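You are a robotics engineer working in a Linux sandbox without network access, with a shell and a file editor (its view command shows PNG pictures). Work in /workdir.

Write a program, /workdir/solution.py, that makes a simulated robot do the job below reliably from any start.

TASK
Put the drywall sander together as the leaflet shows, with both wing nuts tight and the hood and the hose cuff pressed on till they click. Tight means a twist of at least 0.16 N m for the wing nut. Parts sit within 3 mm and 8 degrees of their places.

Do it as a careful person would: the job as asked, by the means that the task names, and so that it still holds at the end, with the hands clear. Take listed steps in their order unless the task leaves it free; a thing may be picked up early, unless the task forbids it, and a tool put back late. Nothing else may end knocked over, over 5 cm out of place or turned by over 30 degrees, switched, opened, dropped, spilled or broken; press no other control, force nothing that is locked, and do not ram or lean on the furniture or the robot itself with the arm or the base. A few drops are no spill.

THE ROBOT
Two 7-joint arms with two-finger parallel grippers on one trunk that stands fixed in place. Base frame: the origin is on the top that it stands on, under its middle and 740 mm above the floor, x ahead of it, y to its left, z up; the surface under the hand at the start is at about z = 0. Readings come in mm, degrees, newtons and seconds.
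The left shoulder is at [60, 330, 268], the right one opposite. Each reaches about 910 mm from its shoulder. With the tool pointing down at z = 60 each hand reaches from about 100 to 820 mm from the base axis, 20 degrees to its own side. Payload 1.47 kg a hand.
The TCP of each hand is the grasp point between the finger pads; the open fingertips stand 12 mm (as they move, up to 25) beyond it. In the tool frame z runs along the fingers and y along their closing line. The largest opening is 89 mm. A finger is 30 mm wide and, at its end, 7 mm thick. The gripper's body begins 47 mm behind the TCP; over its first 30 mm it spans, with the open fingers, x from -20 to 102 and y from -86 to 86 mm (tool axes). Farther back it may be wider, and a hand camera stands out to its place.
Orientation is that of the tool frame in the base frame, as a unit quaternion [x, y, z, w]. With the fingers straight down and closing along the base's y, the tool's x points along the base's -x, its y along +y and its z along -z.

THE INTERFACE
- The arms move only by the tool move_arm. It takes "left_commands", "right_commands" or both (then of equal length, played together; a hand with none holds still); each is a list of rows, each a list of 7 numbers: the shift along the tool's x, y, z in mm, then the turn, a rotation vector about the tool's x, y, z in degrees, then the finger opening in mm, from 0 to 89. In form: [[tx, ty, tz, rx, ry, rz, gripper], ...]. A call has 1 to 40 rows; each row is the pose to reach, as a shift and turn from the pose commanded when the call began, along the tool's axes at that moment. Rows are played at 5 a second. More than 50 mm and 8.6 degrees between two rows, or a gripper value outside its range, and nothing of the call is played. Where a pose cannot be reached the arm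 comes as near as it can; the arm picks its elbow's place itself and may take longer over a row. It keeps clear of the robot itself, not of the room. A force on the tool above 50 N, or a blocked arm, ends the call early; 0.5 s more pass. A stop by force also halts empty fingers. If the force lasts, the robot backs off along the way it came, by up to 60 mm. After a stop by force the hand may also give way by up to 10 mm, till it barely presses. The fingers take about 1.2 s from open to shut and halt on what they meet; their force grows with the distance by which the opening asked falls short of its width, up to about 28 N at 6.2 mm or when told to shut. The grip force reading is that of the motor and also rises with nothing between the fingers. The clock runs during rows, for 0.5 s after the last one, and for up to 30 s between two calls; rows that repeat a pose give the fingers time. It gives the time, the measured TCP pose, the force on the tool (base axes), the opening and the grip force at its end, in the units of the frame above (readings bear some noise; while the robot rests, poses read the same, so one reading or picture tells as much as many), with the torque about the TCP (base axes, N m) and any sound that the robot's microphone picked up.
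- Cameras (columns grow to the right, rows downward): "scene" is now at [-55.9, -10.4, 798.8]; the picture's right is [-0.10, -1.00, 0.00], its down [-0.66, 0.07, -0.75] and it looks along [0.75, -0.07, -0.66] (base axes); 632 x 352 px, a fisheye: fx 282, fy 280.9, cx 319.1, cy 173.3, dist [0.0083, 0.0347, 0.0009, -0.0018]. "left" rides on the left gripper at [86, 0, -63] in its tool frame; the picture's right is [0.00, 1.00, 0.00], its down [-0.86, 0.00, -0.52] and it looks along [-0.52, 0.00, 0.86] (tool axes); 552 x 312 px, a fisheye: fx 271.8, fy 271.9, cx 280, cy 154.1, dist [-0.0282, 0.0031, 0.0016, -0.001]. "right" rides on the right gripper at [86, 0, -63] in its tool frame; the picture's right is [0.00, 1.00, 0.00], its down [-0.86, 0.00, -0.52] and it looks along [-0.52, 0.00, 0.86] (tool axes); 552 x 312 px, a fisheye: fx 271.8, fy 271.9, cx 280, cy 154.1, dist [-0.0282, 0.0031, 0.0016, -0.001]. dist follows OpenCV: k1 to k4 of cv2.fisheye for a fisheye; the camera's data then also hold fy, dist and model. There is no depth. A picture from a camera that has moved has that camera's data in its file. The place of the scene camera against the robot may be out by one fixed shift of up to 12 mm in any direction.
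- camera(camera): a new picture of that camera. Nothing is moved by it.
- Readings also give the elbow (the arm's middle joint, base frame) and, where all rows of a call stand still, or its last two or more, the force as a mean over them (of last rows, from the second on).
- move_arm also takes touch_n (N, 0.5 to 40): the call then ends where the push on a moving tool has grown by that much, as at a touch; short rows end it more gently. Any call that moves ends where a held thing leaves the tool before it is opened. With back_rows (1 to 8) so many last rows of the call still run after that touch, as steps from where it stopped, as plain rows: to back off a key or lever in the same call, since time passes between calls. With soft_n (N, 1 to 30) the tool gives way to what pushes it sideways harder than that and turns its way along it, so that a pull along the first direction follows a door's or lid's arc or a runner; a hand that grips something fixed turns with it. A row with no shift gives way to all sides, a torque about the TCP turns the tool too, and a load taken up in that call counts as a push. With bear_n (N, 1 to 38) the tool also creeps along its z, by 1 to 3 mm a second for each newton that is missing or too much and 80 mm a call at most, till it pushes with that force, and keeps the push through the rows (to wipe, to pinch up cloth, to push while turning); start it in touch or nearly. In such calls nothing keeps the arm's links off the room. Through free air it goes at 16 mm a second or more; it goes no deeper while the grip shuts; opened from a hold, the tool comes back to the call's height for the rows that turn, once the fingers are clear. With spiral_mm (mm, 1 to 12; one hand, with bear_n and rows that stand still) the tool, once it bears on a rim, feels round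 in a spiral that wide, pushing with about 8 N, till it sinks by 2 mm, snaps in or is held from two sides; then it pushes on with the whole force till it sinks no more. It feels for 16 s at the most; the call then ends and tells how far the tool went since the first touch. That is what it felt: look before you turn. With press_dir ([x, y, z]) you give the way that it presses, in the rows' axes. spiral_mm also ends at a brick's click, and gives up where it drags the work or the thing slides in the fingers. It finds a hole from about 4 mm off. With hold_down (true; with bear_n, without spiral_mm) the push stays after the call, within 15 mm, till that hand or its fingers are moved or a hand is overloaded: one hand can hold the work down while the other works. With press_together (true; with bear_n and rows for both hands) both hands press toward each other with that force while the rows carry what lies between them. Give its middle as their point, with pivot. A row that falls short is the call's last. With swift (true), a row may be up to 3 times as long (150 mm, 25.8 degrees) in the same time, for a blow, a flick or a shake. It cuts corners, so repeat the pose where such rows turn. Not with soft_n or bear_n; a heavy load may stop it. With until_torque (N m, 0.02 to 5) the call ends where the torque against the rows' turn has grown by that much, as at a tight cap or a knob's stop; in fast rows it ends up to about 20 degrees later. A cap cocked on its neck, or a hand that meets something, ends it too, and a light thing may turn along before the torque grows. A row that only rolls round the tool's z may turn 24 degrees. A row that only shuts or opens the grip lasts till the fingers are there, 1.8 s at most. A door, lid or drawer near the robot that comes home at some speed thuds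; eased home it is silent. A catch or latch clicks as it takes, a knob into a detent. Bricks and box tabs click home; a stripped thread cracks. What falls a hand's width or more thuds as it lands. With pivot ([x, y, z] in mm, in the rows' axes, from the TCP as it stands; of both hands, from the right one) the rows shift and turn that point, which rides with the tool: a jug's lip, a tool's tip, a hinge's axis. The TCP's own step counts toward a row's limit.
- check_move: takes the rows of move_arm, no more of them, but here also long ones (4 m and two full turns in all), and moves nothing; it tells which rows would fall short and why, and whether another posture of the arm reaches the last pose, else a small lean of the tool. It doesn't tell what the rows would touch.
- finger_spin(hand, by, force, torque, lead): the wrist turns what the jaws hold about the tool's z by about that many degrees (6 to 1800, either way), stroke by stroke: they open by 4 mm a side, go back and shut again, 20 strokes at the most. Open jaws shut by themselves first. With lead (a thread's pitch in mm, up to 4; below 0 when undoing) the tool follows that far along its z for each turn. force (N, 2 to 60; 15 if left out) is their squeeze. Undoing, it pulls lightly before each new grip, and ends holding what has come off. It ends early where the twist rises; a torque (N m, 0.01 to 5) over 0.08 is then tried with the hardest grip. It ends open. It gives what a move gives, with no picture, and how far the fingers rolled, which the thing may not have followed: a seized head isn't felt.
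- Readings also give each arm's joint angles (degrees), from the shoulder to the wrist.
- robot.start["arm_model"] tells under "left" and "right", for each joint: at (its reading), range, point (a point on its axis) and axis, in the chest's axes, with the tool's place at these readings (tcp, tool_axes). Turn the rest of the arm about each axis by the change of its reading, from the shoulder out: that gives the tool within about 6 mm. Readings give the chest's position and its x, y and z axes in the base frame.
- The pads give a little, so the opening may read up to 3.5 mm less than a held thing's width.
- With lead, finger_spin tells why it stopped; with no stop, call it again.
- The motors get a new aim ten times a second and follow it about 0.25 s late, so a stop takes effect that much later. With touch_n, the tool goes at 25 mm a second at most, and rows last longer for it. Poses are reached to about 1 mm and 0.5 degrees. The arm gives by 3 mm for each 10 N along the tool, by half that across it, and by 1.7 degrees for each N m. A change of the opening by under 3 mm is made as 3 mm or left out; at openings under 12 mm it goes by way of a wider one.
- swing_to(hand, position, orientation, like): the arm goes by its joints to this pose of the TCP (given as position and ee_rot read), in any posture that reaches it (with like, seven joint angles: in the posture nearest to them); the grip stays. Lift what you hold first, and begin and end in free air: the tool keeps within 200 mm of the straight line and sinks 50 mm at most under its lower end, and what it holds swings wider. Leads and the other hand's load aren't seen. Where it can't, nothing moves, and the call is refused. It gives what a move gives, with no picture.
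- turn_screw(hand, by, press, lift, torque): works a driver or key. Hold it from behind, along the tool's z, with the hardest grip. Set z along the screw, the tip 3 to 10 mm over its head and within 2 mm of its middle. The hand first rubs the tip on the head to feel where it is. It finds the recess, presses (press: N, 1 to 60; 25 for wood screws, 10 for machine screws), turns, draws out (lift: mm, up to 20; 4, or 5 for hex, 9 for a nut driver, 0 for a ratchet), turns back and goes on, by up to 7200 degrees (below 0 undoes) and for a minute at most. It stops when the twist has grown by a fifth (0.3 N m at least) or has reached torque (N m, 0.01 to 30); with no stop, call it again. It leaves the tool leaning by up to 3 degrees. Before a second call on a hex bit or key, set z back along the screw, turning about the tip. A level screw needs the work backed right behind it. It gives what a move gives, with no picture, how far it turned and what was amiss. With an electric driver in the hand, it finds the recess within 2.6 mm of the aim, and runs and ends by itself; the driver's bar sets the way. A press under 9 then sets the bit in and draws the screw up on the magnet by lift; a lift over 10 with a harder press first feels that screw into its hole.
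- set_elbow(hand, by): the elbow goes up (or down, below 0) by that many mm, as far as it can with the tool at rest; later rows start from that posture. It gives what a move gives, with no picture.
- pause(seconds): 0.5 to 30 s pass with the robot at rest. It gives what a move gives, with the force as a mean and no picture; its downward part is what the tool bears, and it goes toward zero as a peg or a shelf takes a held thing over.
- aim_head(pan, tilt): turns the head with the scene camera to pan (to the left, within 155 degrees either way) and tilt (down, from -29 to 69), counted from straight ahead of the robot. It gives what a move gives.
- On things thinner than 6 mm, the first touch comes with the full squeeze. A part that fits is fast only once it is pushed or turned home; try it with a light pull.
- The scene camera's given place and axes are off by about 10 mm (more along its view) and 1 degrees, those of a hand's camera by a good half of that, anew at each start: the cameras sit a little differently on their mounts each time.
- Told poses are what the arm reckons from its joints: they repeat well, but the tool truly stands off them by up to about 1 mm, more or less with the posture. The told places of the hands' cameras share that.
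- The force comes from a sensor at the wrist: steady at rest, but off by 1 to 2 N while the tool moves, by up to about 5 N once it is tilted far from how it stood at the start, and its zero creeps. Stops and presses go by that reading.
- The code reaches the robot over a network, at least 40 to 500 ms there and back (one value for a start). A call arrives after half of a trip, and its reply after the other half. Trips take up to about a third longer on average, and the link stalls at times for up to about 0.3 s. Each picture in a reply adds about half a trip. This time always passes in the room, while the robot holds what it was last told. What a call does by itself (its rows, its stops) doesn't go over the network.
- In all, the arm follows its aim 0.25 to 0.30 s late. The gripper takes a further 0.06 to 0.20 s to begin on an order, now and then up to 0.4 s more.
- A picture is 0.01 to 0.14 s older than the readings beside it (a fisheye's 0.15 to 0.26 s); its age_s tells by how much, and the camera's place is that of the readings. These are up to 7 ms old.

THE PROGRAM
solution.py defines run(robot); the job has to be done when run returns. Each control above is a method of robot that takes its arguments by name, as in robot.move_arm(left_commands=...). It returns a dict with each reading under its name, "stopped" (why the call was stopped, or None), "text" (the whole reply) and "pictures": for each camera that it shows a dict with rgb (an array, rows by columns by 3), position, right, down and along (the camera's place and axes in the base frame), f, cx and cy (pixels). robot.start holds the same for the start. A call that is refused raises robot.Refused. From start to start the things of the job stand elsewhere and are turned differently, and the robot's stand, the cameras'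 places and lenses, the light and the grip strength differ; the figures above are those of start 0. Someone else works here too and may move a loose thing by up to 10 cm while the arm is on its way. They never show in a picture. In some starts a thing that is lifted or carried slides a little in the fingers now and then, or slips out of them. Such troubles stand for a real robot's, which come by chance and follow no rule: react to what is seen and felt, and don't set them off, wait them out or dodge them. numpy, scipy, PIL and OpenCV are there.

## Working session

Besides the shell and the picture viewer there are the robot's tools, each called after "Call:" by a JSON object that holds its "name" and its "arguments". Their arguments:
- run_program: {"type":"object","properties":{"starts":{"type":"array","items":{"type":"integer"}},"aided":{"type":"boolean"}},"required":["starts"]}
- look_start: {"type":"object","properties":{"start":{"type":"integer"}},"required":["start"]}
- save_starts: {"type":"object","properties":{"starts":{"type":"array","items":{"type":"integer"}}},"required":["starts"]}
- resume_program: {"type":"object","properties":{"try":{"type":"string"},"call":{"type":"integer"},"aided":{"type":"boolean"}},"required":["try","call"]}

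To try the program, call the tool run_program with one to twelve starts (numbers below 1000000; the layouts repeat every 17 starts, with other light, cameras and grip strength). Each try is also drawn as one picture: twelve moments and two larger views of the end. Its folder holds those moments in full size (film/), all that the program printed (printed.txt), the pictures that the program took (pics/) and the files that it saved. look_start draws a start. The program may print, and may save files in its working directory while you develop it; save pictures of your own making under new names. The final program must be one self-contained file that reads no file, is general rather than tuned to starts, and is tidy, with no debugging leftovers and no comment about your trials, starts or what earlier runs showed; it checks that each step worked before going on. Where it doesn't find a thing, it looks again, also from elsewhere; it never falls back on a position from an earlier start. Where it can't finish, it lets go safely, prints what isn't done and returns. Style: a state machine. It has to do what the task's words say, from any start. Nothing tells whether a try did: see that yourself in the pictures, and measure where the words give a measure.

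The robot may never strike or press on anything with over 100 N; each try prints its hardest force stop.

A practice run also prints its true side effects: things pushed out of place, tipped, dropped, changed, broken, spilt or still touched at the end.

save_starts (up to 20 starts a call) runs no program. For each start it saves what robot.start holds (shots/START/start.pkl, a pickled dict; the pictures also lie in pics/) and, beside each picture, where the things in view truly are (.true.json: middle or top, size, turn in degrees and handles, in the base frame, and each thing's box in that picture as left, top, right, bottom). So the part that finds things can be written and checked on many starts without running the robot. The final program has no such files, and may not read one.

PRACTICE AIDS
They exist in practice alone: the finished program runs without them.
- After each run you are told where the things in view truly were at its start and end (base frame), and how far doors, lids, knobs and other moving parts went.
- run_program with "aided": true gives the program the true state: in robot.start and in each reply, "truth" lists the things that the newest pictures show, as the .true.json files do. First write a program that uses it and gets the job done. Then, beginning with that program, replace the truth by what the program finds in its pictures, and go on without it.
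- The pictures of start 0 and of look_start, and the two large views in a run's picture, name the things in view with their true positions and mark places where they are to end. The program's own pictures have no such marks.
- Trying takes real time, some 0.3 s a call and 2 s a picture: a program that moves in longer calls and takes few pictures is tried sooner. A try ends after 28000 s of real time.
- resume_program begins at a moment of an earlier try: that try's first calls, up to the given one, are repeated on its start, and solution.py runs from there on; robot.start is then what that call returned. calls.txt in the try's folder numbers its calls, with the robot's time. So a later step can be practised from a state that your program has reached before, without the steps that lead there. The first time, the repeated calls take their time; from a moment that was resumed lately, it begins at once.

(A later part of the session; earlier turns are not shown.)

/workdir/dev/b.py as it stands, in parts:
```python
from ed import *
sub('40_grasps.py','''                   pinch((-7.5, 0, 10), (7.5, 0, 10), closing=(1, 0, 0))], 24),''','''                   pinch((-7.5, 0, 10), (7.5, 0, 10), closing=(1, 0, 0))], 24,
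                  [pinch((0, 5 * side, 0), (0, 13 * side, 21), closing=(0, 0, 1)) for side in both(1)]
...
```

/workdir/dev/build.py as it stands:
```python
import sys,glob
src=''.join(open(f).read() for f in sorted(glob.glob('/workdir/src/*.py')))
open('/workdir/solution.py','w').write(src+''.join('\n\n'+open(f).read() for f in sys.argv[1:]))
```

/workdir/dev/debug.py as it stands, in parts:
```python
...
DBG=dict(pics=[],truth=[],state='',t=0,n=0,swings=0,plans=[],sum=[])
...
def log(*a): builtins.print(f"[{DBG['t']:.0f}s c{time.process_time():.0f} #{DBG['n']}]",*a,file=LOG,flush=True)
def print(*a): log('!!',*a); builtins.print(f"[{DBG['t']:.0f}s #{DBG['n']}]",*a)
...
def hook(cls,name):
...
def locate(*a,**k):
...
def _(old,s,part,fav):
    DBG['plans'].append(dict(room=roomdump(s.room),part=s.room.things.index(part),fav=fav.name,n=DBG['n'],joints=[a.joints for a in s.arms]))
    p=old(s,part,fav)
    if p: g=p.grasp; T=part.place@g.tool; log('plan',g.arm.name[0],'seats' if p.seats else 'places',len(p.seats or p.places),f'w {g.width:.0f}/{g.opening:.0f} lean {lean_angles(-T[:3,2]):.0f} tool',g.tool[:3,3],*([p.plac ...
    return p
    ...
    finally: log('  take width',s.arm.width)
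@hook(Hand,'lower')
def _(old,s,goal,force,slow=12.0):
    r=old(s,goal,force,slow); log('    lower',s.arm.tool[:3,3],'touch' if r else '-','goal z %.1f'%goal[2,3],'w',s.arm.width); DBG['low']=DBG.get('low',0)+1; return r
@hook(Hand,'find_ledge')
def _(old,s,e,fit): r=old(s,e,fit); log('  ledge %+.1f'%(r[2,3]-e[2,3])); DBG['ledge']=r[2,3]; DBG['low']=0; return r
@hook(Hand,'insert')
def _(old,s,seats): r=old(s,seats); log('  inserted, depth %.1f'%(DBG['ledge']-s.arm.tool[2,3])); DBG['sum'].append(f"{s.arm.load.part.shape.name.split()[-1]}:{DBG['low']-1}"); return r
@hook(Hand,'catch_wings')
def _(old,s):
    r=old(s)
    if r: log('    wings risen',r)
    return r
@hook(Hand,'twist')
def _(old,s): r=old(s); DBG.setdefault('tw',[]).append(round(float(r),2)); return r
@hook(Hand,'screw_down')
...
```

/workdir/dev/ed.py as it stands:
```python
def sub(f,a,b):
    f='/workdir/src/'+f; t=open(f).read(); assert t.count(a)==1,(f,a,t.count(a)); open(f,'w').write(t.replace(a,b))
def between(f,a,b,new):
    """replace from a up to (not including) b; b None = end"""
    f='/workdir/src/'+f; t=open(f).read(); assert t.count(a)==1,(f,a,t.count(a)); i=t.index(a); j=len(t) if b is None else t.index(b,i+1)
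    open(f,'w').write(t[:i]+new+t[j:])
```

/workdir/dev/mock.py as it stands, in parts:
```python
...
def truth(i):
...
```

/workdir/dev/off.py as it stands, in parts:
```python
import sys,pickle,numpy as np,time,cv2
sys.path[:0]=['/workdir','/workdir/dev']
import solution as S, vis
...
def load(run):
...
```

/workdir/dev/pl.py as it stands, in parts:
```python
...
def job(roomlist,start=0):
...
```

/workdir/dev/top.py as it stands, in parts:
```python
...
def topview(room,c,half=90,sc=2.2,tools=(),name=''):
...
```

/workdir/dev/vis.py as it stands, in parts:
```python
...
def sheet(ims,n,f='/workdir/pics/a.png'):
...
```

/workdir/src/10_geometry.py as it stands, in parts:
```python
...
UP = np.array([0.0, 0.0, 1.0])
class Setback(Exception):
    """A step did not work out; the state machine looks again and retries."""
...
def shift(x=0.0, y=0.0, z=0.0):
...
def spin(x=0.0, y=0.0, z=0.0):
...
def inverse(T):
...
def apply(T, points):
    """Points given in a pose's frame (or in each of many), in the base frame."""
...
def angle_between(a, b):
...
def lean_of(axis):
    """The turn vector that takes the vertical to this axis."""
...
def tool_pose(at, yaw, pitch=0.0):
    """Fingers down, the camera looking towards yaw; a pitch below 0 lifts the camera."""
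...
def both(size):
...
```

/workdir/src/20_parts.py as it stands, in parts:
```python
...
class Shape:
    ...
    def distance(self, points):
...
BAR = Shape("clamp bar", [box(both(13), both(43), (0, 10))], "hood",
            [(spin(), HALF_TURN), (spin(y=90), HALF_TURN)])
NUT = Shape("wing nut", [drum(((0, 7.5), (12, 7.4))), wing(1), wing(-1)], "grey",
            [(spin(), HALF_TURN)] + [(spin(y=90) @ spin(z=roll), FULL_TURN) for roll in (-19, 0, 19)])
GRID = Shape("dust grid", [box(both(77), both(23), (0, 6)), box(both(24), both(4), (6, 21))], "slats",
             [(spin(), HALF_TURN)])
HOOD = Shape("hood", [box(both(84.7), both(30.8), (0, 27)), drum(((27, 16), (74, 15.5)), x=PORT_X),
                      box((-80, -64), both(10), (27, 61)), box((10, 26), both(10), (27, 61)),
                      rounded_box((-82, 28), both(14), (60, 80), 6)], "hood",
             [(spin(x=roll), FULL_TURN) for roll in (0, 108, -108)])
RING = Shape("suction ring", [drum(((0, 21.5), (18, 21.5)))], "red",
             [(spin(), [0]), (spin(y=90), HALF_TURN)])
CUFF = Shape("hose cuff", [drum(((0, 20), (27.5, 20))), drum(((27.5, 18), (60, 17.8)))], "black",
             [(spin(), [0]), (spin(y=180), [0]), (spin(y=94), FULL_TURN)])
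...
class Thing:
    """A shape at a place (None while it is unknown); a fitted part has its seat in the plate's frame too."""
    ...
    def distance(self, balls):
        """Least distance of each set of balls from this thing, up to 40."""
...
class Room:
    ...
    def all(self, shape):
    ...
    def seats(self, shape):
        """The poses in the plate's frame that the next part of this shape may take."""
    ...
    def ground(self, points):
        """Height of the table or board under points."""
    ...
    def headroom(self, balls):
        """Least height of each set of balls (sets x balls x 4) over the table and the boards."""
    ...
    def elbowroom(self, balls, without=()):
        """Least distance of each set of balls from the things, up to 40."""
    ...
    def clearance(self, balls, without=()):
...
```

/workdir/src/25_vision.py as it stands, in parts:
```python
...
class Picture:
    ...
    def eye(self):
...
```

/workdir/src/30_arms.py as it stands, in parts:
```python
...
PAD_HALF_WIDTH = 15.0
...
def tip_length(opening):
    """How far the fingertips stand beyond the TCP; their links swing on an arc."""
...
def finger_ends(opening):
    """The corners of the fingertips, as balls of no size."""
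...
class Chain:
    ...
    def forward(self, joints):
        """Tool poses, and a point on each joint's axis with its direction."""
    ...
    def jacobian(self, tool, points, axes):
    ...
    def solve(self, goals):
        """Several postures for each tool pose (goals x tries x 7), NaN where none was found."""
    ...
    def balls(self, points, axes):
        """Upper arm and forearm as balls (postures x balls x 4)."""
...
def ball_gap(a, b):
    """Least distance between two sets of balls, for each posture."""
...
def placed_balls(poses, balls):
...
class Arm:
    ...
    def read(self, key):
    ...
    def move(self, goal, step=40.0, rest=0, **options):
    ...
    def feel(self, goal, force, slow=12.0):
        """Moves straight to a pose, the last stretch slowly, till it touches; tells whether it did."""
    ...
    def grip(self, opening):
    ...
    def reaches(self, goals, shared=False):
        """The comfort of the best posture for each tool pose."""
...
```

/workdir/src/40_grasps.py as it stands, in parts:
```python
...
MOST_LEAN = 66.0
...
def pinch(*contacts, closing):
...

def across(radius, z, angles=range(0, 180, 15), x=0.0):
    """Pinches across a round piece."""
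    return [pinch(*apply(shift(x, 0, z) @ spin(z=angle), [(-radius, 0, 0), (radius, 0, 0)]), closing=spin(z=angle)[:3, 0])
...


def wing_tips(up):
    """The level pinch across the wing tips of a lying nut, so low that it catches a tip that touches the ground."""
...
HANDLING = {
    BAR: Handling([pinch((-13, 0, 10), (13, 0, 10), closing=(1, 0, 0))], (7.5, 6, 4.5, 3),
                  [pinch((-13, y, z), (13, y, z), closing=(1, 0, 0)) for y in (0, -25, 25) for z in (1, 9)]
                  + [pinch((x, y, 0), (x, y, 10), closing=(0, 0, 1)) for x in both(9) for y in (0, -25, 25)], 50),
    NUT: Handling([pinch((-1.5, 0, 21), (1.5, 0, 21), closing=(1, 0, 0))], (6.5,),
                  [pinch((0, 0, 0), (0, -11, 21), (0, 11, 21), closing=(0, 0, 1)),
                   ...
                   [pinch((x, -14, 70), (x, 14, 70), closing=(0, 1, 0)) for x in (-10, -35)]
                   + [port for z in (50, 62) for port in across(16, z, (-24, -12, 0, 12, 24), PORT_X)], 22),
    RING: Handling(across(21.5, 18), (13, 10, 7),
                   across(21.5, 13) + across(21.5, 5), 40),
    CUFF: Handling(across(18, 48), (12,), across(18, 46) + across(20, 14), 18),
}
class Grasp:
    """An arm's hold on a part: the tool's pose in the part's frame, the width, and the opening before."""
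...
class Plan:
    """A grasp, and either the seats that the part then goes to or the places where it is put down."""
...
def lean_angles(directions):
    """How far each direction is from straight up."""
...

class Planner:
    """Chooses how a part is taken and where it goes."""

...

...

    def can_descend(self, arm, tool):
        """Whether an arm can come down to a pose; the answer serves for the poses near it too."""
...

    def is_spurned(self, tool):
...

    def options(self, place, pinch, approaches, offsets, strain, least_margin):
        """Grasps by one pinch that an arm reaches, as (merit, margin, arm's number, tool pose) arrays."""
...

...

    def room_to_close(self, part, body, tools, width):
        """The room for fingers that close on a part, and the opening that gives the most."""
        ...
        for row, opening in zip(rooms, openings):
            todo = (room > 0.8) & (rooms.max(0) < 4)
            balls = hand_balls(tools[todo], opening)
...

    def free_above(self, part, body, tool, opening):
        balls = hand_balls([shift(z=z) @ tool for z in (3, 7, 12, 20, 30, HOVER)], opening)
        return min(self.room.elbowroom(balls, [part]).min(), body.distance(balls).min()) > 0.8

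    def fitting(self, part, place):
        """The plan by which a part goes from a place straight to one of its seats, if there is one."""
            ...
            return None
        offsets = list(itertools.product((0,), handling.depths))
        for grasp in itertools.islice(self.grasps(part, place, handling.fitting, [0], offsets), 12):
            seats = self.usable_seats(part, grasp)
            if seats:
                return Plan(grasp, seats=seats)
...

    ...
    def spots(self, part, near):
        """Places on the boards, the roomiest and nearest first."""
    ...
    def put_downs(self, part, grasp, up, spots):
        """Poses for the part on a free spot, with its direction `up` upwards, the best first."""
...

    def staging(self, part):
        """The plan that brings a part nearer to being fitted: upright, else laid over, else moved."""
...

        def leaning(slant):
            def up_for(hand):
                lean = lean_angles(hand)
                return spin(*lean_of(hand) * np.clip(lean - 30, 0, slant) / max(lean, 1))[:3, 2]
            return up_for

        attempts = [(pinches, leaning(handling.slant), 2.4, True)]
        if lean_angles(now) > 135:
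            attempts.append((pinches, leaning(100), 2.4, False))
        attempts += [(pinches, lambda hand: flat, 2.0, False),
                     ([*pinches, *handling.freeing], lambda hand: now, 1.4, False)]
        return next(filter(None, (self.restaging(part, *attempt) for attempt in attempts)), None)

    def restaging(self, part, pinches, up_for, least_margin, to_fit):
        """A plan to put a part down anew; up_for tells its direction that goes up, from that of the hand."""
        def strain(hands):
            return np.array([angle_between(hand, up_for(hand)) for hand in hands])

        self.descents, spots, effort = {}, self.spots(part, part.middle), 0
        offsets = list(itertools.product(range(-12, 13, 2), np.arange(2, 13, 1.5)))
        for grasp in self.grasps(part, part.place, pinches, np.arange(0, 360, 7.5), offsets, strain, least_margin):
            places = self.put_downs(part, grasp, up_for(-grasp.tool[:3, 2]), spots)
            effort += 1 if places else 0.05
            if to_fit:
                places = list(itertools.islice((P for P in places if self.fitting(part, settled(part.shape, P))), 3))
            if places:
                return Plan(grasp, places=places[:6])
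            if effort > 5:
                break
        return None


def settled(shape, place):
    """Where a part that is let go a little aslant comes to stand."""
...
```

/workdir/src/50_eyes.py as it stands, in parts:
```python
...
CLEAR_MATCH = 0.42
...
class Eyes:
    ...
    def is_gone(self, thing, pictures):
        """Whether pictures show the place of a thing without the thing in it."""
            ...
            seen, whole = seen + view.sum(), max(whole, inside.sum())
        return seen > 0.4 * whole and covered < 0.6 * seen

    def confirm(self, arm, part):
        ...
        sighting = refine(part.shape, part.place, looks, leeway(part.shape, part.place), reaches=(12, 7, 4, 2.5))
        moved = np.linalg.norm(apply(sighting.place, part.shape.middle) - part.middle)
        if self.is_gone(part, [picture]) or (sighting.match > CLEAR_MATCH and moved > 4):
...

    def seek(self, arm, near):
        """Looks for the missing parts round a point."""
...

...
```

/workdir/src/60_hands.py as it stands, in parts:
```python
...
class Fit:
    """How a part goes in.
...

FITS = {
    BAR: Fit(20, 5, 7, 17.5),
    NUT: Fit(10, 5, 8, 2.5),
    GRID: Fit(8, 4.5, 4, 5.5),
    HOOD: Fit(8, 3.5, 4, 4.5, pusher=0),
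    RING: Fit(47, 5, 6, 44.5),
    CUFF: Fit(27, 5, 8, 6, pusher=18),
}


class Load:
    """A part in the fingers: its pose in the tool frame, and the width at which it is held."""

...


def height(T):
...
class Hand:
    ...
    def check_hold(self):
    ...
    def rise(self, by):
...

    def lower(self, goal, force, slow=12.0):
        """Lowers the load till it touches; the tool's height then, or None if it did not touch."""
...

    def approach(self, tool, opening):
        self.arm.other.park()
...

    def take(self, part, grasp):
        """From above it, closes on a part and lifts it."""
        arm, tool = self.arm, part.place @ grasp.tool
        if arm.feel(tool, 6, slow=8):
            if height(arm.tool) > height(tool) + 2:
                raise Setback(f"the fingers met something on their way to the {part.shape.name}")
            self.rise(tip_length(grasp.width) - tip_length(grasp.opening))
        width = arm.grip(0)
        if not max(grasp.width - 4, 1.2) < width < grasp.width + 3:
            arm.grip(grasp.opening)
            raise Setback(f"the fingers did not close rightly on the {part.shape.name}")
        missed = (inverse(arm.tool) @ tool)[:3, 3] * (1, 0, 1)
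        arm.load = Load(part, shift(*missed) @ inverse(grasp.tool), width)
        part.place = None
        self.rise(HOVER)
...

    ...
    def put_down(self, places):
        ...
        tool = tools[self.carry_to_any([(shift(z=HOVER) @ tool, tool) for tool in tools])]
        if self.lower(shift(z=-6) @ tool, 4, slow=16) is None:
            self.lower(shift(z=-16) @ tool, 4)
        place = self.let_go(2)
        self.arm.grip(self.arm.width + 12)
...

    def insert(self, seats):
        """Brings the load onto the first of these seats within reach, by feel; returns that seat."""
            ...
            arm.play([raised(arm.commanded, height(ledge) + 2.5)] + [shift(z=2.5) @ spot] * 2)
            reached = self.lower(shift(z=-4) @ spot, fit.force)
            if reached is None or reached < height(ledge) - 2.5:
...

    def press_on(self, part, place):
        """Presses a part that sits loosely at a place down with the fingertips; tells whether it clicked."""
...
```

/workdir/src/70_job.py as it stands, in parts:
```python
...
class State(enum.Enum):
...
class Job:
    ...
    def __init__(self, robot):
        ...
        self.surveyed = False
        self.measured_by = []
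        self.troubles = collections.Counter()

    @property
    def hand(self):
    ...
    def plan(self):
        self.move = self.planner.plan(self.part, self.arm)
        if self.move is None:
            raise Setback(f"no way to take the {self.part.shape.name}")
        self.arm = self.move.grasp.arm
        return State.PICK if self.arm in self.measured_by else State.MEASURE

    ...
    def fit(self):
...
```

```bash
cd /workdir; cat > /tmp/e.py <<'E'
import sys; sys.path.insert(0,'/workdir/dev')
from ed import *
f='40_grasps.py'
t=open('/workdir/src/'+f).read().replace('def across(','def round_pinches(').replace(' across(16',' round_pinches(16').replace('across(21.5','round_pinches(21.5').replace('across(18','round_pinches(18').replace('across(20','round_pinches(20')
open('/workdir/src/'+f,'w').write(t)
between(f,'class Planner:','    def can_descend','''def leaning(slant):
    """For a hand's direction, a part's direction that goes up: its own axis, or up to so far towards the hand."""
    def up_for(hand):
        lean = lean_angles(hand)
        return spin(*lean_of(hand) * np.clip(lean - 30, 0, slant) / max(lean, 1))[:3, 2]
    return up_for


def turning_pinches(shape, place):
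    lying = shape is NUT and abs(place[2, 2]) < 0.7
    return HANDLING[shape].turning + ([wing_tips(place[2, :3])] if lying else [])


class Planner:
    """Chooses how a part is taken and where it goes."""

    def __init__(self, cell):
        self.room, self.arms = cell.room, cell.arms
        self.favourite, self.least_room, self.spurned, self.descents = None, 0, [], {}

    def plan(self, part, favourite):
        """The next move with a part, made by the favourite arm unless the other does it much better."""
        for least_room in (2.5, 0.8):
            self.favourite, self.least_room, self.descents = favourite, least_room, {}
            plan = self.fitting(part, part.place) or self.standing_up(part) or self.shifting(part, self.can_stand_up)
            if plan:
                return plan
        return self.shifting(part, lambda *_: True)

''')
between(f,'    def options(','    def room_to_close','''    def options(self, place, pinch, first, approaches, offsets, strain, least_margin):
        """Grasps by one pinch that an arm reaches, as (merit, arm's number, tool pose) arrays."""
        contacts, closing = pinch
        span = contacts @ closing
        tip = tip_length(np.ptp(span))
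        middle = contacts.mean(0) + closing * ((span.min() + span.max()) / 2 - span.mean())
        first = first - closing * (first @ closing)
        first = first / np.linalg.norm(first)
        turns = Rotation.from_rotvec(np.outer(approaches, closing), degrees=True).as_matrix()
        frames = np.concatenate([turns @ np.array([np.cross(y, first), y, first]).T for y in (closing, -closing)])
        lean, later = lean_angles(-frames[:, :, 2] @ place[:3, :3].T), strain(-frames[:, :, 2])
        keep = np.maximum(lean, later) <= MOST_LEAN
        cost = 0.004 * (lean ** 2 + later ** 2)[keep] + 8 * abs(place[2, :3] @ closing)
        frames = frames[keep]
        steps = np.array([(aside, 0, tip - depth) for aside, depth in offsets])
        tools = np.tile(np.eye(4), (len(frames), len(steps), 1, 1))
        tools[..., :3, :3] = frames[:, None]
        tools[..., :3, 3] = middle - steps @ frames.transpose(0, 2, 1)
        sunk = np.maximum(0.3 - self.room.headroom(placed_balls(place @ tools, finger_ends(np.ptp(span)))), 0)
        tools[..., :3, 3] += sunk[..., None] * place[2, :3]
        touch = (contacts - tools[..., None, :3, 3]) @ tools[..., :3, :3]
        sideways = (PAD_HALF_WIDTH - np.abs(touch[..., 0])).min(-1)
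        margin = np.minimum(sideways, (tip - touch[..., 2]).min(-1))
        firm = (margin > least_margin) & (sunk < 2)
        comfort = np.zeros((len(frames), len(self.arms)))
        comfort[firm.any(1)] = np.array([arm.reaches(place @ tools[firm.any(1), 0]) for arm in self.arms]).T
        ease = 4 * comfort + [3 * (arm is self.favourite) for arm in self.arms]
        hold = 1.2 * np.minimum(margin, 7) + 0.3 * margin + 0.2 * np.minimum(sideways, 12)
        merit = (hold - cost[:, None])[..., None] + ease[:, None]
        attitude, offset, arm = np.nonzero(firm[..., None] & (comfort > 0.1)[:, None])
        return merit[attitude, offset, arm], arm, tools[attitude, offset]

    def grasps(self, part, place, pinches, *style):
        """The grasps for which there is room, the best first; the style is that of `options`."""
        body = Thing(part.shape, place)
        waiting = []
        for pinch_ in pinches:
            if abs(place[2, :3] @ pinch_[1]) < 0.45:
                width = float(np.ptp(pinch_[0] @ pinch_[1]))
                waiting += zip(*self.options(place, pinch_, *style), itertools.repeat(round(width, 1)))
        waiting.sort(key=lambda item: -item[0])
        ready = []
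        while waiting or ready:
            if waiting and (not ready or ready[-1][0] < waiting[0][0] + 6):
                batch, waiting = waiting[:200], waiting[200:]
                for width in {item[3] for item in batch}:
                    merit, arms, tools, _ = zip(*[item for item in batch if item[3] == width])
                    room, opening = self.room_to_close(part, body, place @ np.array(tools), width)
                    ready += [(merit[i] + 1.5 * min(room[i], 4), Grasp(self.arms[arms[i]], tools[i], width, opening[i]))
                              for i in np.flatnonzero(room > self.least_room)]
                ready.sort(key=lambda item: item[0])
            else:
                grasp = ready.pop()[1]
                tool = place @ grasp.tool
                if (self.can_descend(grasp.arm, tool) and not self.is_spurned(tool)
                        and self.free_above(part, body, tool, grasp.opening)):
                    yield grasp

    def turning_grasps(self, part, place, pinches, up_for, least_margin):
        """Grasps to put a part down anew with; up_for tells its direction that goes up, from that of the hand."""
        def strain(hands):
            return np.array([angle_between(hand, up_for(hand)) for hand in hands])

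        offsets = list(itertools.product(range(-12, 13, 2), np.arange(2, 13, 1.5)))
        return self.grasps(part, place, pinches, -place[2, :3], np.arange(-60, 61, 6), offsets, strain, least_margin)

''')
sub(f,'todo = (room > 0.8)','todo = (room > self.least_room)')
sub(f,'body.distance(balls).min()) > 0.8','body.distance(balls).min()) > self.least_room')
sub(f,'''        offsets = list(itertools.product((0,), handling.depths))
        for grasp in itertools.islice(self.grasps(part, place, handling.fitting, [0], offsets), 12):
''','''        offsets = list(itertools.product((0,), handling.depths))
        grasps = self.grasps(part, place, handling.fitting, -UP, [0], offsets, lean_angles, 1.4)
        for grasp in itertools.islice(grasps, 12):
''')
between(f,'    def staging(','def settled(','''    def standing_up(self, part):
        """The plan that puts a part upright where it can be taken for fitting."""
        up_for = leaning(HANDLING[part.shape].slant)
        return self.restaging(part, turning_pinches(part.shape, part.place), up_for, 2.4, self.fitting)

    def can_stand_up(self, part, place):
        up_for = leaning(HANDLING[part.shape].slant)
        return any(self.turning_grasps(part, place, turning_pinches(part.shape, place), up_for, 2.4))

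    def shifting(self, part, leads_on):
        """The plan that lays an upturned part over, or takes a part to a better place as it is."""
        pinches, now = turning_pinches(part.shape, part.place), part.place[2, :3]
        flat = np.array([np.sign(now[0]), 0, 0]) if part.shape is NUT and abs(now[2]) < 0.7 else now
        attempts = [(pinches, leaning(100), 2.4)] if lean_angles(now) > 135 else []
        attempts += [(pinches, lambda hand: flat, 2.4),
                     ([*pinches, *HANDLING[part.shape].freeing], lambda hand: now, 1.4)]
        return next(filter(None, (self.restaging(part, *attempt, leads_on) for attempt in attempts)), None)

    def restaging(self, part, pinches, up_for, least_margin, leads_on):
        """A plan to put a part down anew, at places from which the work leads on."""
        self.descents, spots, effort = {}, self.spots(part, part.middle), 0
        for grasp in self.turning_grasps(part, part.place, pinches, up_for, least_margin):
            places = self.put_downs(part, grasp, up_for(-grasp.tool[:3, 2]), spots)
            effort += 1 if places else 0.05
            places = list(itertools.islice((P for P in places if leads_on(part, settled(part.shape, P))), 3))
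            if places:
                return Plan(grasp, places=places)
            if effort > 3:
                break
        return None


''')
f='60_hands.py'
between(f,'FITS = {','class Load','''FITS = {
    BAR: Fit(20, 7, 7, 14),
    NUT: Fit(10, 6, 14, 2.5),
    GRID: Fit(8, 4.5, 4, 5.5),
    HOOD: Fit(8, 3.5, 4, 4.5, pusher=0),
    RING: Fit(47, 5, 6, 40),
    CUFF: Fit(27, 5, 8, 6, pusher=18),
}


''')
between(f,'    def lower(','    def approach','''    def lower(self, expected, force, doubt=3.0):
        """Lowers the load till it touches, as is expected at a pose; tells whether it did."""
        beyond = doubt + 0.4 * force
        touched = self.arm.feel(shift(z=-beyond) @ expected, force, slow=beyond + 8)
        self.check_hold()
        return touched

''')
between(f,'    def take(','        missed =','''    def take(self, part, grasp):
        """From above it, closes on a part and lifts it; for a low pinch the fingers feel for the ground first."""
        arm, tool = self.arm, part.place @ grasp.tool
        growth = (tip_length(grasp.width) - tip_length(grasp.opening)) * -tool[2, 2]
        low = self.room.headroom(placed_balls(tool, finger_ends(grasp.width))) < 0.5
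        if arm.feel(shift(z=-growth - 6) @ tool if low else tool, 5, slow=16 if low else 8):
            if height(arm.tool) + growth > height(tool) + 2.5:
                raise Setback(f"the fingers met something on their way to the {part.shape.name}")
            self.rise(growth + 0.2)
        width = arm.grip(grasp.width - 10)
        if not max(grasp.width - 4, 1.2) < width < grasp.width + 3:
            arm.grip(grasp.opening)
            raise Setback(f"the fingers did not close rightly on the {part.shape.name}")
''')
sub(f,'''        if self.lower(shift(z=-6) @ tool, 4, slow=16) is None:
            self.lower(shift(z=-16) @ tool, 4)
''','''        self.lower(tool, 4, doubt=14)
''')
between(f,'            reached = self.lower(shift(z=-4)','    def press_on','''            self.lower(spot, fit.force)
            if height(arm.tool) < height(ledge) - 2.5:
                break
        else:
            raise Setback(f"the {shape.name} found no way in")
        for force in (fit.force, 16):
            self.lower(shift(z=-fit.ledge) @ spot, force)
            if height(ledge) - height(arm.tool) > fit.depth:
                return seats[index]
        raise Setback(f"the {shape.name} sticks on its way in")

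    def find_ledge(self, expected, fit):
        """Sets the load down beside its way in, to feel how high it stands when it misses."""
        arm, above = self.arm, self.arm.commanded
        for side in both(fit.aside):
            arm.move(above @ shift(y=side), rest=1)
            self.lower(expected @ shift(y=side), fit.force)
            excess = height(arm.tool) - height(expected)
            if -2.5 < excess < 14:
                slid = shift(z=excess) @ expected
                arm.load.in_hand = inverse(slid) @ expected @ arm.load.in_hand
                return slid
            arm.move(above @ shift(y=side))
        raise Setback(f"the seat for the {arm.load.part.shape.name} is not where it was seen")

''')
f='50_eyes.py'
sub(f,'covered < 0.6 * seen','covered < 0.3 * seen')
between(f,'        moved = np.linalg.norm(apply(sighting','    def seek','''        if sighting.match < CLEAR_MATCH:
            nearby = locate(part.shape, part.middle, 40, self.room.ground(part.middle), looks)
            sighting = nearby if nearby.match > sighting.match + 0.25 else sighting
        moved = np.linalg.norm(apply(sighting.place, part.shape.middle) - part.middle)
        if self.is_gone(part, [picture]) or (sighting.match > CLEAR_MATCH and moved > 4):
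            raise Setback(f"the {part.shape.name} has been moved")

''')
f='70_job.py'
sub(f,'''        self.measured_by = []
        return State.MEASURE

    def measure''','''        self.measured_by = []
        return State.PLAN

    def measure''')
sub(f,'''        if self.move is None:
            raise Setback(f"no way to take the {self.part.shape.name}")
        self.arm = self.move.grasp.arm
''','''        if self.move:
            self.arm = self.move.grasp.arm
        elif self.measured_by:
            raise Setback(f"no way to take the {self.part.shape.name}")
''')
t=open('/workdir/dev/debug.py').read()
a=t.index("@hook(Hand,'lower')"); b=t.index("@hook(Hand,'find_ledge')")
t=t[:a]+'''@hook(Hand,'lower')
def _(old,s,goal,force,doubt=3.0):
    r=old(s,goal,force,doubt); log('    lower',s.arm.tool[:3,3],'touch' if r else '-','exp z %.1f'%goal[2,3],'F',force,'w',s.arm.width); DBG['low']=DBG.get('low',0)+1; return r
@hook(Arm,'feel')
def _(old,s,goal,force,slow=12.0):
    r=old(s,goal,force,slow)
    if not s.load: log('    feel',s.tool[:3,3],'touch' if r else '-','goal',goal[:3,3],'F',s.read('contact_force'))
    return r
@hook(Arm,'grip')
def _(old,s,o):
    z=s.tool[2,3]; r=old(s,o)
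    if DBG['state'][:4]=='PICK' and o<89: log('    grip %.0f -> %.1f'%(o,r),'z %.1f %.1f'%(z,s.tool[2,3]),'F',s.read('contact_force'))
    return r
'''+t[b:]
t=t.replace("p=old(s,part,fav)\n","t=time.process_time(); p=old(s,part,fav)\n").replace("'descents',len(s.descents))","'room',s.least_room,'%.0fs'%(time.process_time()-t))").replace("MAXSB=6","MAXSB=8")
open('/workdir/dev/debug.py','w').write(t)
E
python3 /tmp/e.py; python3 dev/build.py; export OMP_NUM_THREADS=1; (timeout 500 python3 dev/pl.py 040_start{0,5,9} 039_start{1,2} & timeout 500 python3 dev/pl.py 039_start{3,4,6,7,8}; wait)
```

```text
040_start0 bar:r bar:r [l w21/37 l2 t92 2s] [l w21/37 l2 t90 2s] [l w38/54 l0 t26 3s] nut:l [l w38/45 l0 t26 2s] nut:l grid:l hood:l ring:r [l w40/56 l18 t18 3s] cuff:l
039_start3 bar:r bar:r [l w21/37 l3 t90 2s] [l w38/54 l0 t26 3s] nut:l nut:FAIL(1s) [l w8/24 l13 t0 4s] grid:l [l w32/43 l49 t22 13s] hood:l ring:l cuff:l
040_start5 bar:r bar:r [l w21/37 l0 t90 2s] [l w38/54 l0 t26 3s] nut:l [r w21/32 l8 t98 2s] [r w21/37 l8 t90 2s] [r w38/54 l0 t26 2s] nut:r grid:l hood:l ring:l [r w40/56 l42 t18 3s] cuff:r
039_start4 bar:r bar:r [l w21/37 l6 t90 2s] [l w38/54 l0 t26 2s] nut:l nut:FAIL(5s) [l w8/24 l0 t0 2s] grid:l hood:l ring:r [r w36/52 l42 t18 3s] cuff:r
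040_start9 bar:r bar:r [r w38/54 l0 t26 3s] nut:r [l w38/54 l0 t26 2s] nut:l grid:l [l w32/43 l32 t22 10s] hood:l ring:r cuff:r
039_start6 bar:r bar:r [r w35/51 l12 t95 2s] [r w21/37 l5 t90 1s] [r w38/54 l0 t26 2s] nut:r nut:FAIL(0s) grid:r hood:l ring:r [r w36/52 l36 t18 3s] cuff:r
039_start1 bar:r bar:r [l w21/37 l12 t91 3s] [l w38/54 l0 t26 2s] nut:l [r w38/54 l30 t24 2s] nut:r [r w8/24 l12 t0 4s] grid:r hood:l ring:r [r w36/47 l36 t18 3s] cuff:l
039_start2 bar:r bar:r [l w35/51 l7 t98 2s] [l w21/37 l10 t90 2s] [l w38/54 l0 t26 3s] nut:r nut:FAIL(1s) grid:r hood:l ring:l [r w36/52 l36 t18 2s] cuff:rTraceback (most recent call last):
  File "/workdir/dev/pl.py", line 26, in <module>
    d=load(run); print(run,simulate(job(d['plans'][0]['room'] if 'plans' in d else d['room'])),flush=True)
                           ~~~~~~~~^^^^^^^^^^^^^^^^^^^^^^^^^^^^^^^^^^^^^^^^^^^^^^^^^^^^^^^^^^^
  File "/workdir/dev/pl.py", line 15, in simulate
    j.choose(); part=j.part
    ~~~~~~~~^^
  File "/workdir/solution.py", line 2052, in choose
    raise Setback(f"no {shape.name} was found")
solution.Setback: no clamp bar was found
```

```bash
cd /workdir; cat > /tmp/e.py <<'E'
import sys; sys.path.insert(0,'/workdir/dev')
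from ed import *
f='40_grasps.py'
between(f,'def wing_tips(','class Handling','''def wing_tips(up):
    """The level pinch across the wing tips of a lying nut, so low that it catches a tip that touches the ground."""
    closing = np.cross(up, UP) / np.linalg.norm(np.cross(up, UP))
    middle = 16 * UP + up * ((NUT.corners @ up).min() + 3.1 - 16 * up[2])
    return pinch(middle - 18.8 * closing, middle + 18.8 * closing, closing=closing)


''')
E
python3 /tmp/e.py; python3 dev/build.py; export OMP_NUM_THREADS=1; cat > dev/top2.py <<'E'
from top import *
ims=[]
for run in sys.argv[1:]:
    d=load(run); j=job(d['plans'][0]['room'] if 'plans' in d else d['room'])
    for n in j.room.all(S.NUT):
        print(run,n.middle,'axis',n.place[:3,2].round(2).tolist(),'up',n.place[2,:3].round(2).tolist(),'r',np.linalg.norm(n.middle[:2]-(60,-330)).round())
        ims.append(topview(j.room,n.middle,half=70,sc=2.5,name=run))
vis.sheet(ims,4)
E
python3 dev/top2.py 039_start{2,3,6,1}
```

```text
039_start2 [ 216.8 -283.    13.1] axis [-0.94, -0.3, -0.13] up [-0.99, -0.05, -0.13] r 164.0
039_start2 [ 178.2 -319.9    7.6] axis [0.94, -0.26, 0.23] up [-0.9, 0.36, 0.23] r 119.0
039_start3 [ 213.5 -169.5   13.1] axis [-0.98, -0.21, -0.06] up [-0.96, -0.26, -0.06] r 222.0
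039_start3 [ 120.9 -210.1    7.6] axis [0.72, -0.69, 0.09] up [-0.93, 0.36, 0.09] r 134.0
039_start6 [ 238.4 -431.4   13.1] axis [-0.97, 0.21, -0.09] up [-1.0, 0.01, -0.09] r 205.0
039_start6 [ 185.1 -436.3    7.1] axis [-1.0, 0.05, -0.04] up [-0.96, 0.29, -0.04] r 164.0
039_start1 [ 147.1 -209.6    7.5] axis [0.65, -0.76, -0.01] up [-1.0, 0.0, -0.01] r 149.0
039_start1 [ 206.2 -274.6   13.5] axis [0.99, 0.1, 0.1] up [-0.97, 0.2, 0.1] r 156.0
```

View /workdir/pics/a.png

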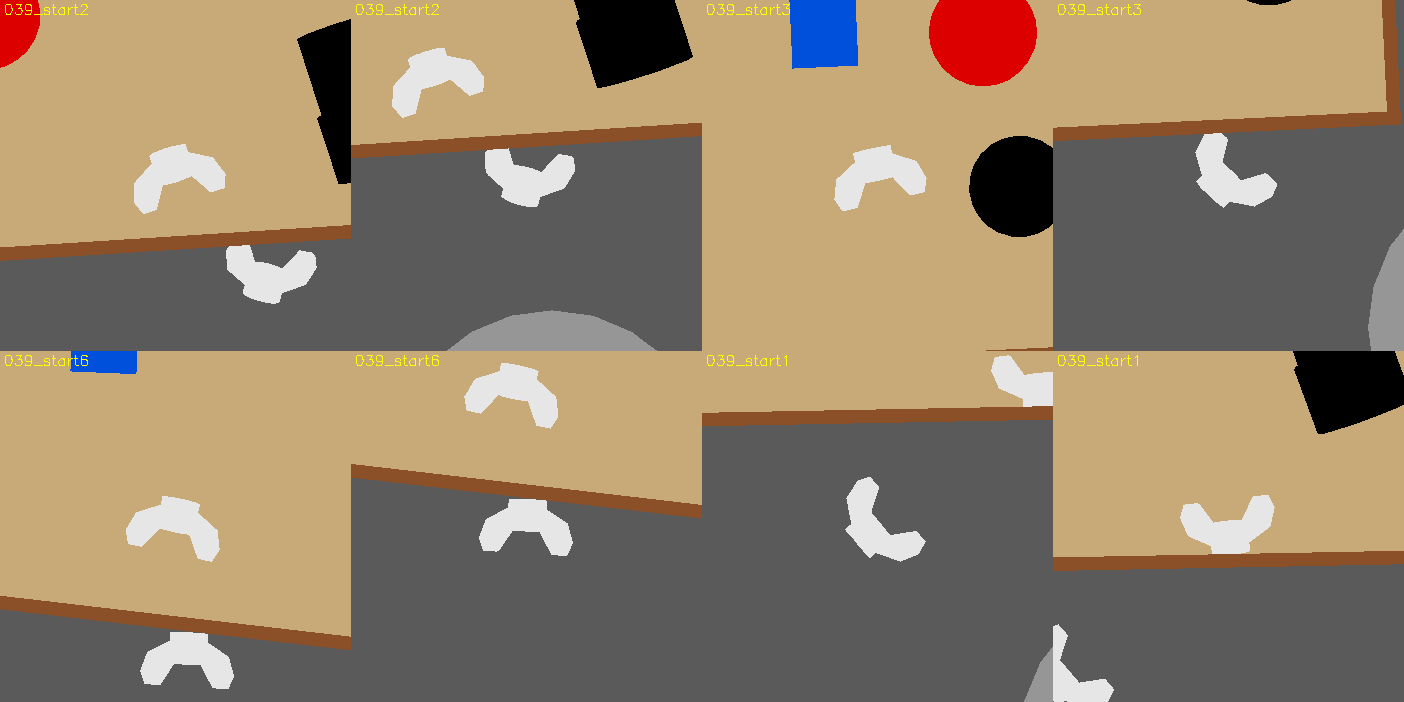

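```bash
cd /workdir; export OMP_NUM_THREADS=1; cat > dev/r1.py <<'E'
from pl import *
j=job([]); a=j.cell.arms[1]; ch=a.chain
print(ch.low,ch.high)
for lean in (0,10,20,30):
  for r in (110,130,150,170,190,210):
    out=[]
    for yaw in (0,45,90,135,180):
        T=S.shift(60+r,-330,2)@S.spin(y=lean)@S.tool_pose((0,0,24),yaw)
        Q=ch.solve(T[None])[0]; Q=Q[~np.isnan(Q[:,0])]
        if not len(Q): out.append('-'); continue
        tool,points,axes=ch.forward(Q); links,hand=ch.balls(points,axes),S.placed_balls(tool,S.HAND_BALLS)
        outer=np.concatenate([links[:,-3:],hand],1)
        m=np.array([np.minimum(Q-ch.low,ch.high-Q).min(1)-4,S.ball_gap(outer,links[:,:4])-5,j.room.clearance(links[:,2:])-12,(np.linalg.svd(ch.jacobian(tool,points,axes),compute_uv=False)[:,-1]-0.035)*500]).T
        b=m.min(1).argmax(); out.append(f"{m[b].round().astype(int)} h{j.room.elbowroom(hand[b:b+1])[0]:.0f}")
    print(lean,r,*out,Q[b].round() if len(Q) else '')
E
python3 dev/r1.py
```

```text
[-175. -116. -175.   -3. -175.  -95. -163.] [175. 118. 175. 181. 175. 178. 163.]
0 110 - - - - - 
0 130 [ 6 18 28 16] h-22 [ 6 18 28 16] h17 [ 6 18 28 16] h22 [ 6 18 28 16] h26 [ 1 18 28 16] h23 [  40.  -10.  -32.  168.  165.  -21. -158.]
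0 150 - - - - - 
0 170 - - - - - 
0 190 - - - - - 
0 210 - - - - - 
10 110 - - - - - 
10 130 - - - - - 
10 150 - - - - - 
10 170 - - - - - 
10 190 - - - - - 
10 210 [ 2 57 28 21] h40 [ 7 16 28 21] h40 [ 7 16 28 21] h40 [ 7 16 28 21] h40 [ 7 16 28 21] h40 [-47. -23.  57. 170.  34.  39. -23.]
20 110 - - - - - 
20 130 - - - - - 
20 150 - - - - - 
20 170 [ 0 67 28 19] h40 [ 8 23 28 19] h40 [ 8 23 28 19] h40 [ 8 23 28 19] h40 [ 8 23 28 19] h40 [-52. -23.  60. 169.  29.  48. -21.]
20 190 [-3 88 28 16] h40 [12 37 28 16] h40 [12 37 28 16] h40 [12 37 28 16] h40 [12 37 28 16] h40 [-58. -19.  64. 165.  24.  47. -18.]
20 210 [ -7 109  28  10] h40 [15 62 28 29] h40 [15 62 28 29] h40 [15 62 28 29] h40 [15 62 28 29] h40 [-38.  -7.  40. 162.   7.  44.  -5.]
30 110 [-1 56 28 17] h14 [ 6 13 28 17] h40 [ 6 13 28 17] h40 [ 6 13 28 17] h40 [ 6 13 28 17] h40 [-52. -24.  62. 171.  27.  56. -20.]
30 130 [-4 77 28 14] h34 [ 9 29 28 14] h40 [ 9 29 28 14] h40 [ 9 29 28 14] h40 [ 9 29 28 14] h40 [-58. -19.  65. 168.  22.  54. -17.]
30 150 [-7 93 28  9] h40 [13 54 28 28] h40 [13 54 28 28] h40 [13 54 28 28] h40 [13 54 28 28] h40 [-39.  -8.  41. 164.   7.  52.  -5.]
30 170 [-13 109  28   2] h40 [16 69 28 31] h40 [16 69 28 31] h40 [16 69 28 31] h40 [16 69 28 31] h40 [-40.  -3.  41. 161.   3.  52.  -2.]
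30 190 [-18  75  28  -6] h40 [20 84 28 34] h40 [20 84 28 34] h40 [20 84 28 34] h40 [20 84 28 34] h40 [-41.   1.  40. 157.  -1.  53.   1.]
30 210 [-9 96 28  7] h40 [ 24 128  28  38] h40 [ 24 100  28  38] h40 [ 24 100  28  38] h40 [ 24 100  28  38] h40 [-41.   5.  40. 153.  -4.  54.   3.]
```

```bash
cd /workdir; export OMP_NUM_THREADS=1; ls shots; cat > dev/r2.py <<'E'
from pl import *
for i in range(17):
    t=mock.truth(i); st=pickle.load(open(f'/workdir/shots/{i}/start.pkl','rb')); sh=np.array(st['arm_model']['right']['point'][0])
    b=[x for x in t if x['name']=='sander parts board']
    out=[]
    for n in [x for x in t if x['name']=='wing nut']:
        c=np.array(n['centre']); loc=S.apply(S.inverse(S.shift(*b[0]['centre'])@S.spin(z=b[0]['yaw'])),c) if b else None
        out.append(f"{c} r={np.linalg.norm(c[:2]-sh[:2]):.0f} L={np.linalg.norm(c[:2]-(60,330)):.0f} yaw {n['yaw']} tilt {n['tilt']} loc {loc[:2].round() if b else ''}")
    print(i,sh[:2],' | '.join(out))
print(t[0])
E
python3 dev/r2.py
```

```text
0
1
10
11
12
13
14
15
16
2
3
4
5
6
7
8
9
0 [  60. -330.] [ 214. -248.    8.] r=174 L=598 yaw 53.0 tilt 90 loc [  63. -146.] | [ 269. -168.   13.] r=264 L=540 yaw 95.0 tilt 90 loc [-17. -91.]
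1 [  60. -330.] [ 147. -211.    8.] r=147 L=548 yaw -49.0 tilt 90 loc [ -21. -161.] | [ 206. -276.   13.] r=156 L=623 yaw -85.0 tilt 90 loc [  45. -103.]
2 [  60. -330.] [ 177. -320.    8.] r=117 L=660 yaw -118.0 tilt 83 loc [  41. -132.] | [ 216. -283.   14.] r=163 L=633 yaw -162.0 tilt 90 loc [  7. -91.]
3 [  60. -330.] [ 121. -211.    8.] r=134 L=544 yaw -145.0 tilt 85 loc [  54. -138.] | [ 195. -118.   14.] r=251 L=468 yaw -149.0 tilt 90 loc [-35. -59.]
4 [  60. -330.] [ 156. -150.    8.] r=204 L=490 yaw -52.0 tilt 90 loc [  15. -154.] | [228. -94.  13.] r=290 L=456 yaw 27.0 tilt 90 loc [-41. -82.]
5 [  60. -330.] [ 220. -142.    8.] r=247 L=498 yaw 45.0 tilt 90 loc [  -3. -143.] | [ 211. -211.    8.] r=192 L=562 yaw -112.0 tilt 90 loc [  66. -152.]
6 [  60. -330.] [ 186. -438.    7.] r=166 L=778 yaw 87.0 tilt 90 loc  | [ 239. -432.   14.] r=206 L=783 yaw 168.0 tilt 90 loc 
7 [  60. -330.] [ 130. -469.    9.] r=156 L=802 yaw -174.0 tilt 82 loc  | [ 194. -422.   14.] r=163 L=764 yaw -140.0 tilt 90 loc 
8 [  60. -330.] [ 203. -213.   14.] r=185 L=562 yaw -67.0 tilt 90 loc [-43. -54.] | [ 187. -282.   14.] r=136 L=625 yaw -72.0 tilt 90 loc [ 24. -77.]
9 [  60. -330.] [ 329. -166.   14.] r=315 L=564 yaw 180.0 tilt 90 loc [-50. -42.] | [ 206. -144.    8.] r=236 L=496 yaw -82.0 tilt 90 loc [ -74. -165.]
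10 [  60. -330.] [ 178. -206.    9.] r=171 L=549 yaw 156.0 tilt 81 loc [  71. -132.] | [ 166. -133.    8.] r=224 L=475 yaw 133.0 tilt 90 loc [  -2. -144.]
11 [  60. -330.] [ 150. -132.   13.] r=217 L=471 yaw 30.0 tilt 90 loc [-38. -91.] | [ 199. -195.   13.] r=194 L=543 yaw 120.0 tilt 90 loc [ 28. -46.]
12 [  60. -330.] [ 312. -316.   13.] r=252 L=693 yaw -130.0 tilt 90 loc [ 14. -35.] | [ 282. -258.   13.] r=233 L=629 yaw -26.0 tilt 90 loc [-37. -76.]
13 [  60. -330.] [ 108. -136.    8.] r=200 L=468 yaw 35.0 tilt 90 loc [  -5. -161.] | [ 171. -205.   13.] r=167 L=546 yaw 17.0 tilt 90 loc [  67. -102.]
14 [  60. -330.] [ 218. -147.   13.] r=242 L=502 yaw 67.0 tilt 90 loc [-42. -44.] | [ 180. -209.   13.] r=170 L=552 yaw 35.0 tilt 90 loc [ 18. -85.]
15 [  60. -330.] [ 234. -129.   14.] r=266 L=491 yaw -165.0 tilt 90 loc [-35. -68.] | [ 153. -200.    8.] r=160 L=538 yaw 107.0 tilt 90 loc [  48. -137.]
16 [  60. -330.] [ 132. -266.    9.] r=96 L=600 yaw 131.0 tilt 80 loc [  71. -128.] | [ 158. -143.   13.] r=211 L=483 yaw 6.0 tilt 90 loc [-51. -97.]
{'name': 'sander plate', 'centre': [221.0, 121.0, 17.0], 'size': [280.0, 90.0, 34.0], 'yaw': 68.0, 'tilt': 0, 'foot_top_z': [0.0, 34.0], 'box': [225, -144, 490, -4]}
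```

```bash
cd /workdir; python3 dev/build.py dev/debug.py; export OMP_NUM_THREADS=1; python3 dev/build.py; timeout 300 python3 dev/pl.py 040_start{0,5};  python3 dev/build.py dev/debug.py
```

```text
040_start0 bar:r bar:r [l w21/37 l2 t92 2s] [l w21/37 l2 t90 2s] [l w38/54 l0 t26 2s] nut:l [l w21/28 l1 t91 2s] [l w38/54 l0 t26 2s] nut:l grid:l hood:l ring:r [l w40/56 l18 t18 3s] cuff:l
040_start5 bar:r bar:r [l w21/37 l0 t90 2s] [l w38/54 l0 t26 2s] nut:l [r w21/32 l8 t98 2s] [r w38/54 l0 t90 2s] [r w38/54 l0 t26 2s] nut:r grid:l hood:l ring:l [r w40/56 l42 t18 3s] cuff:r
```

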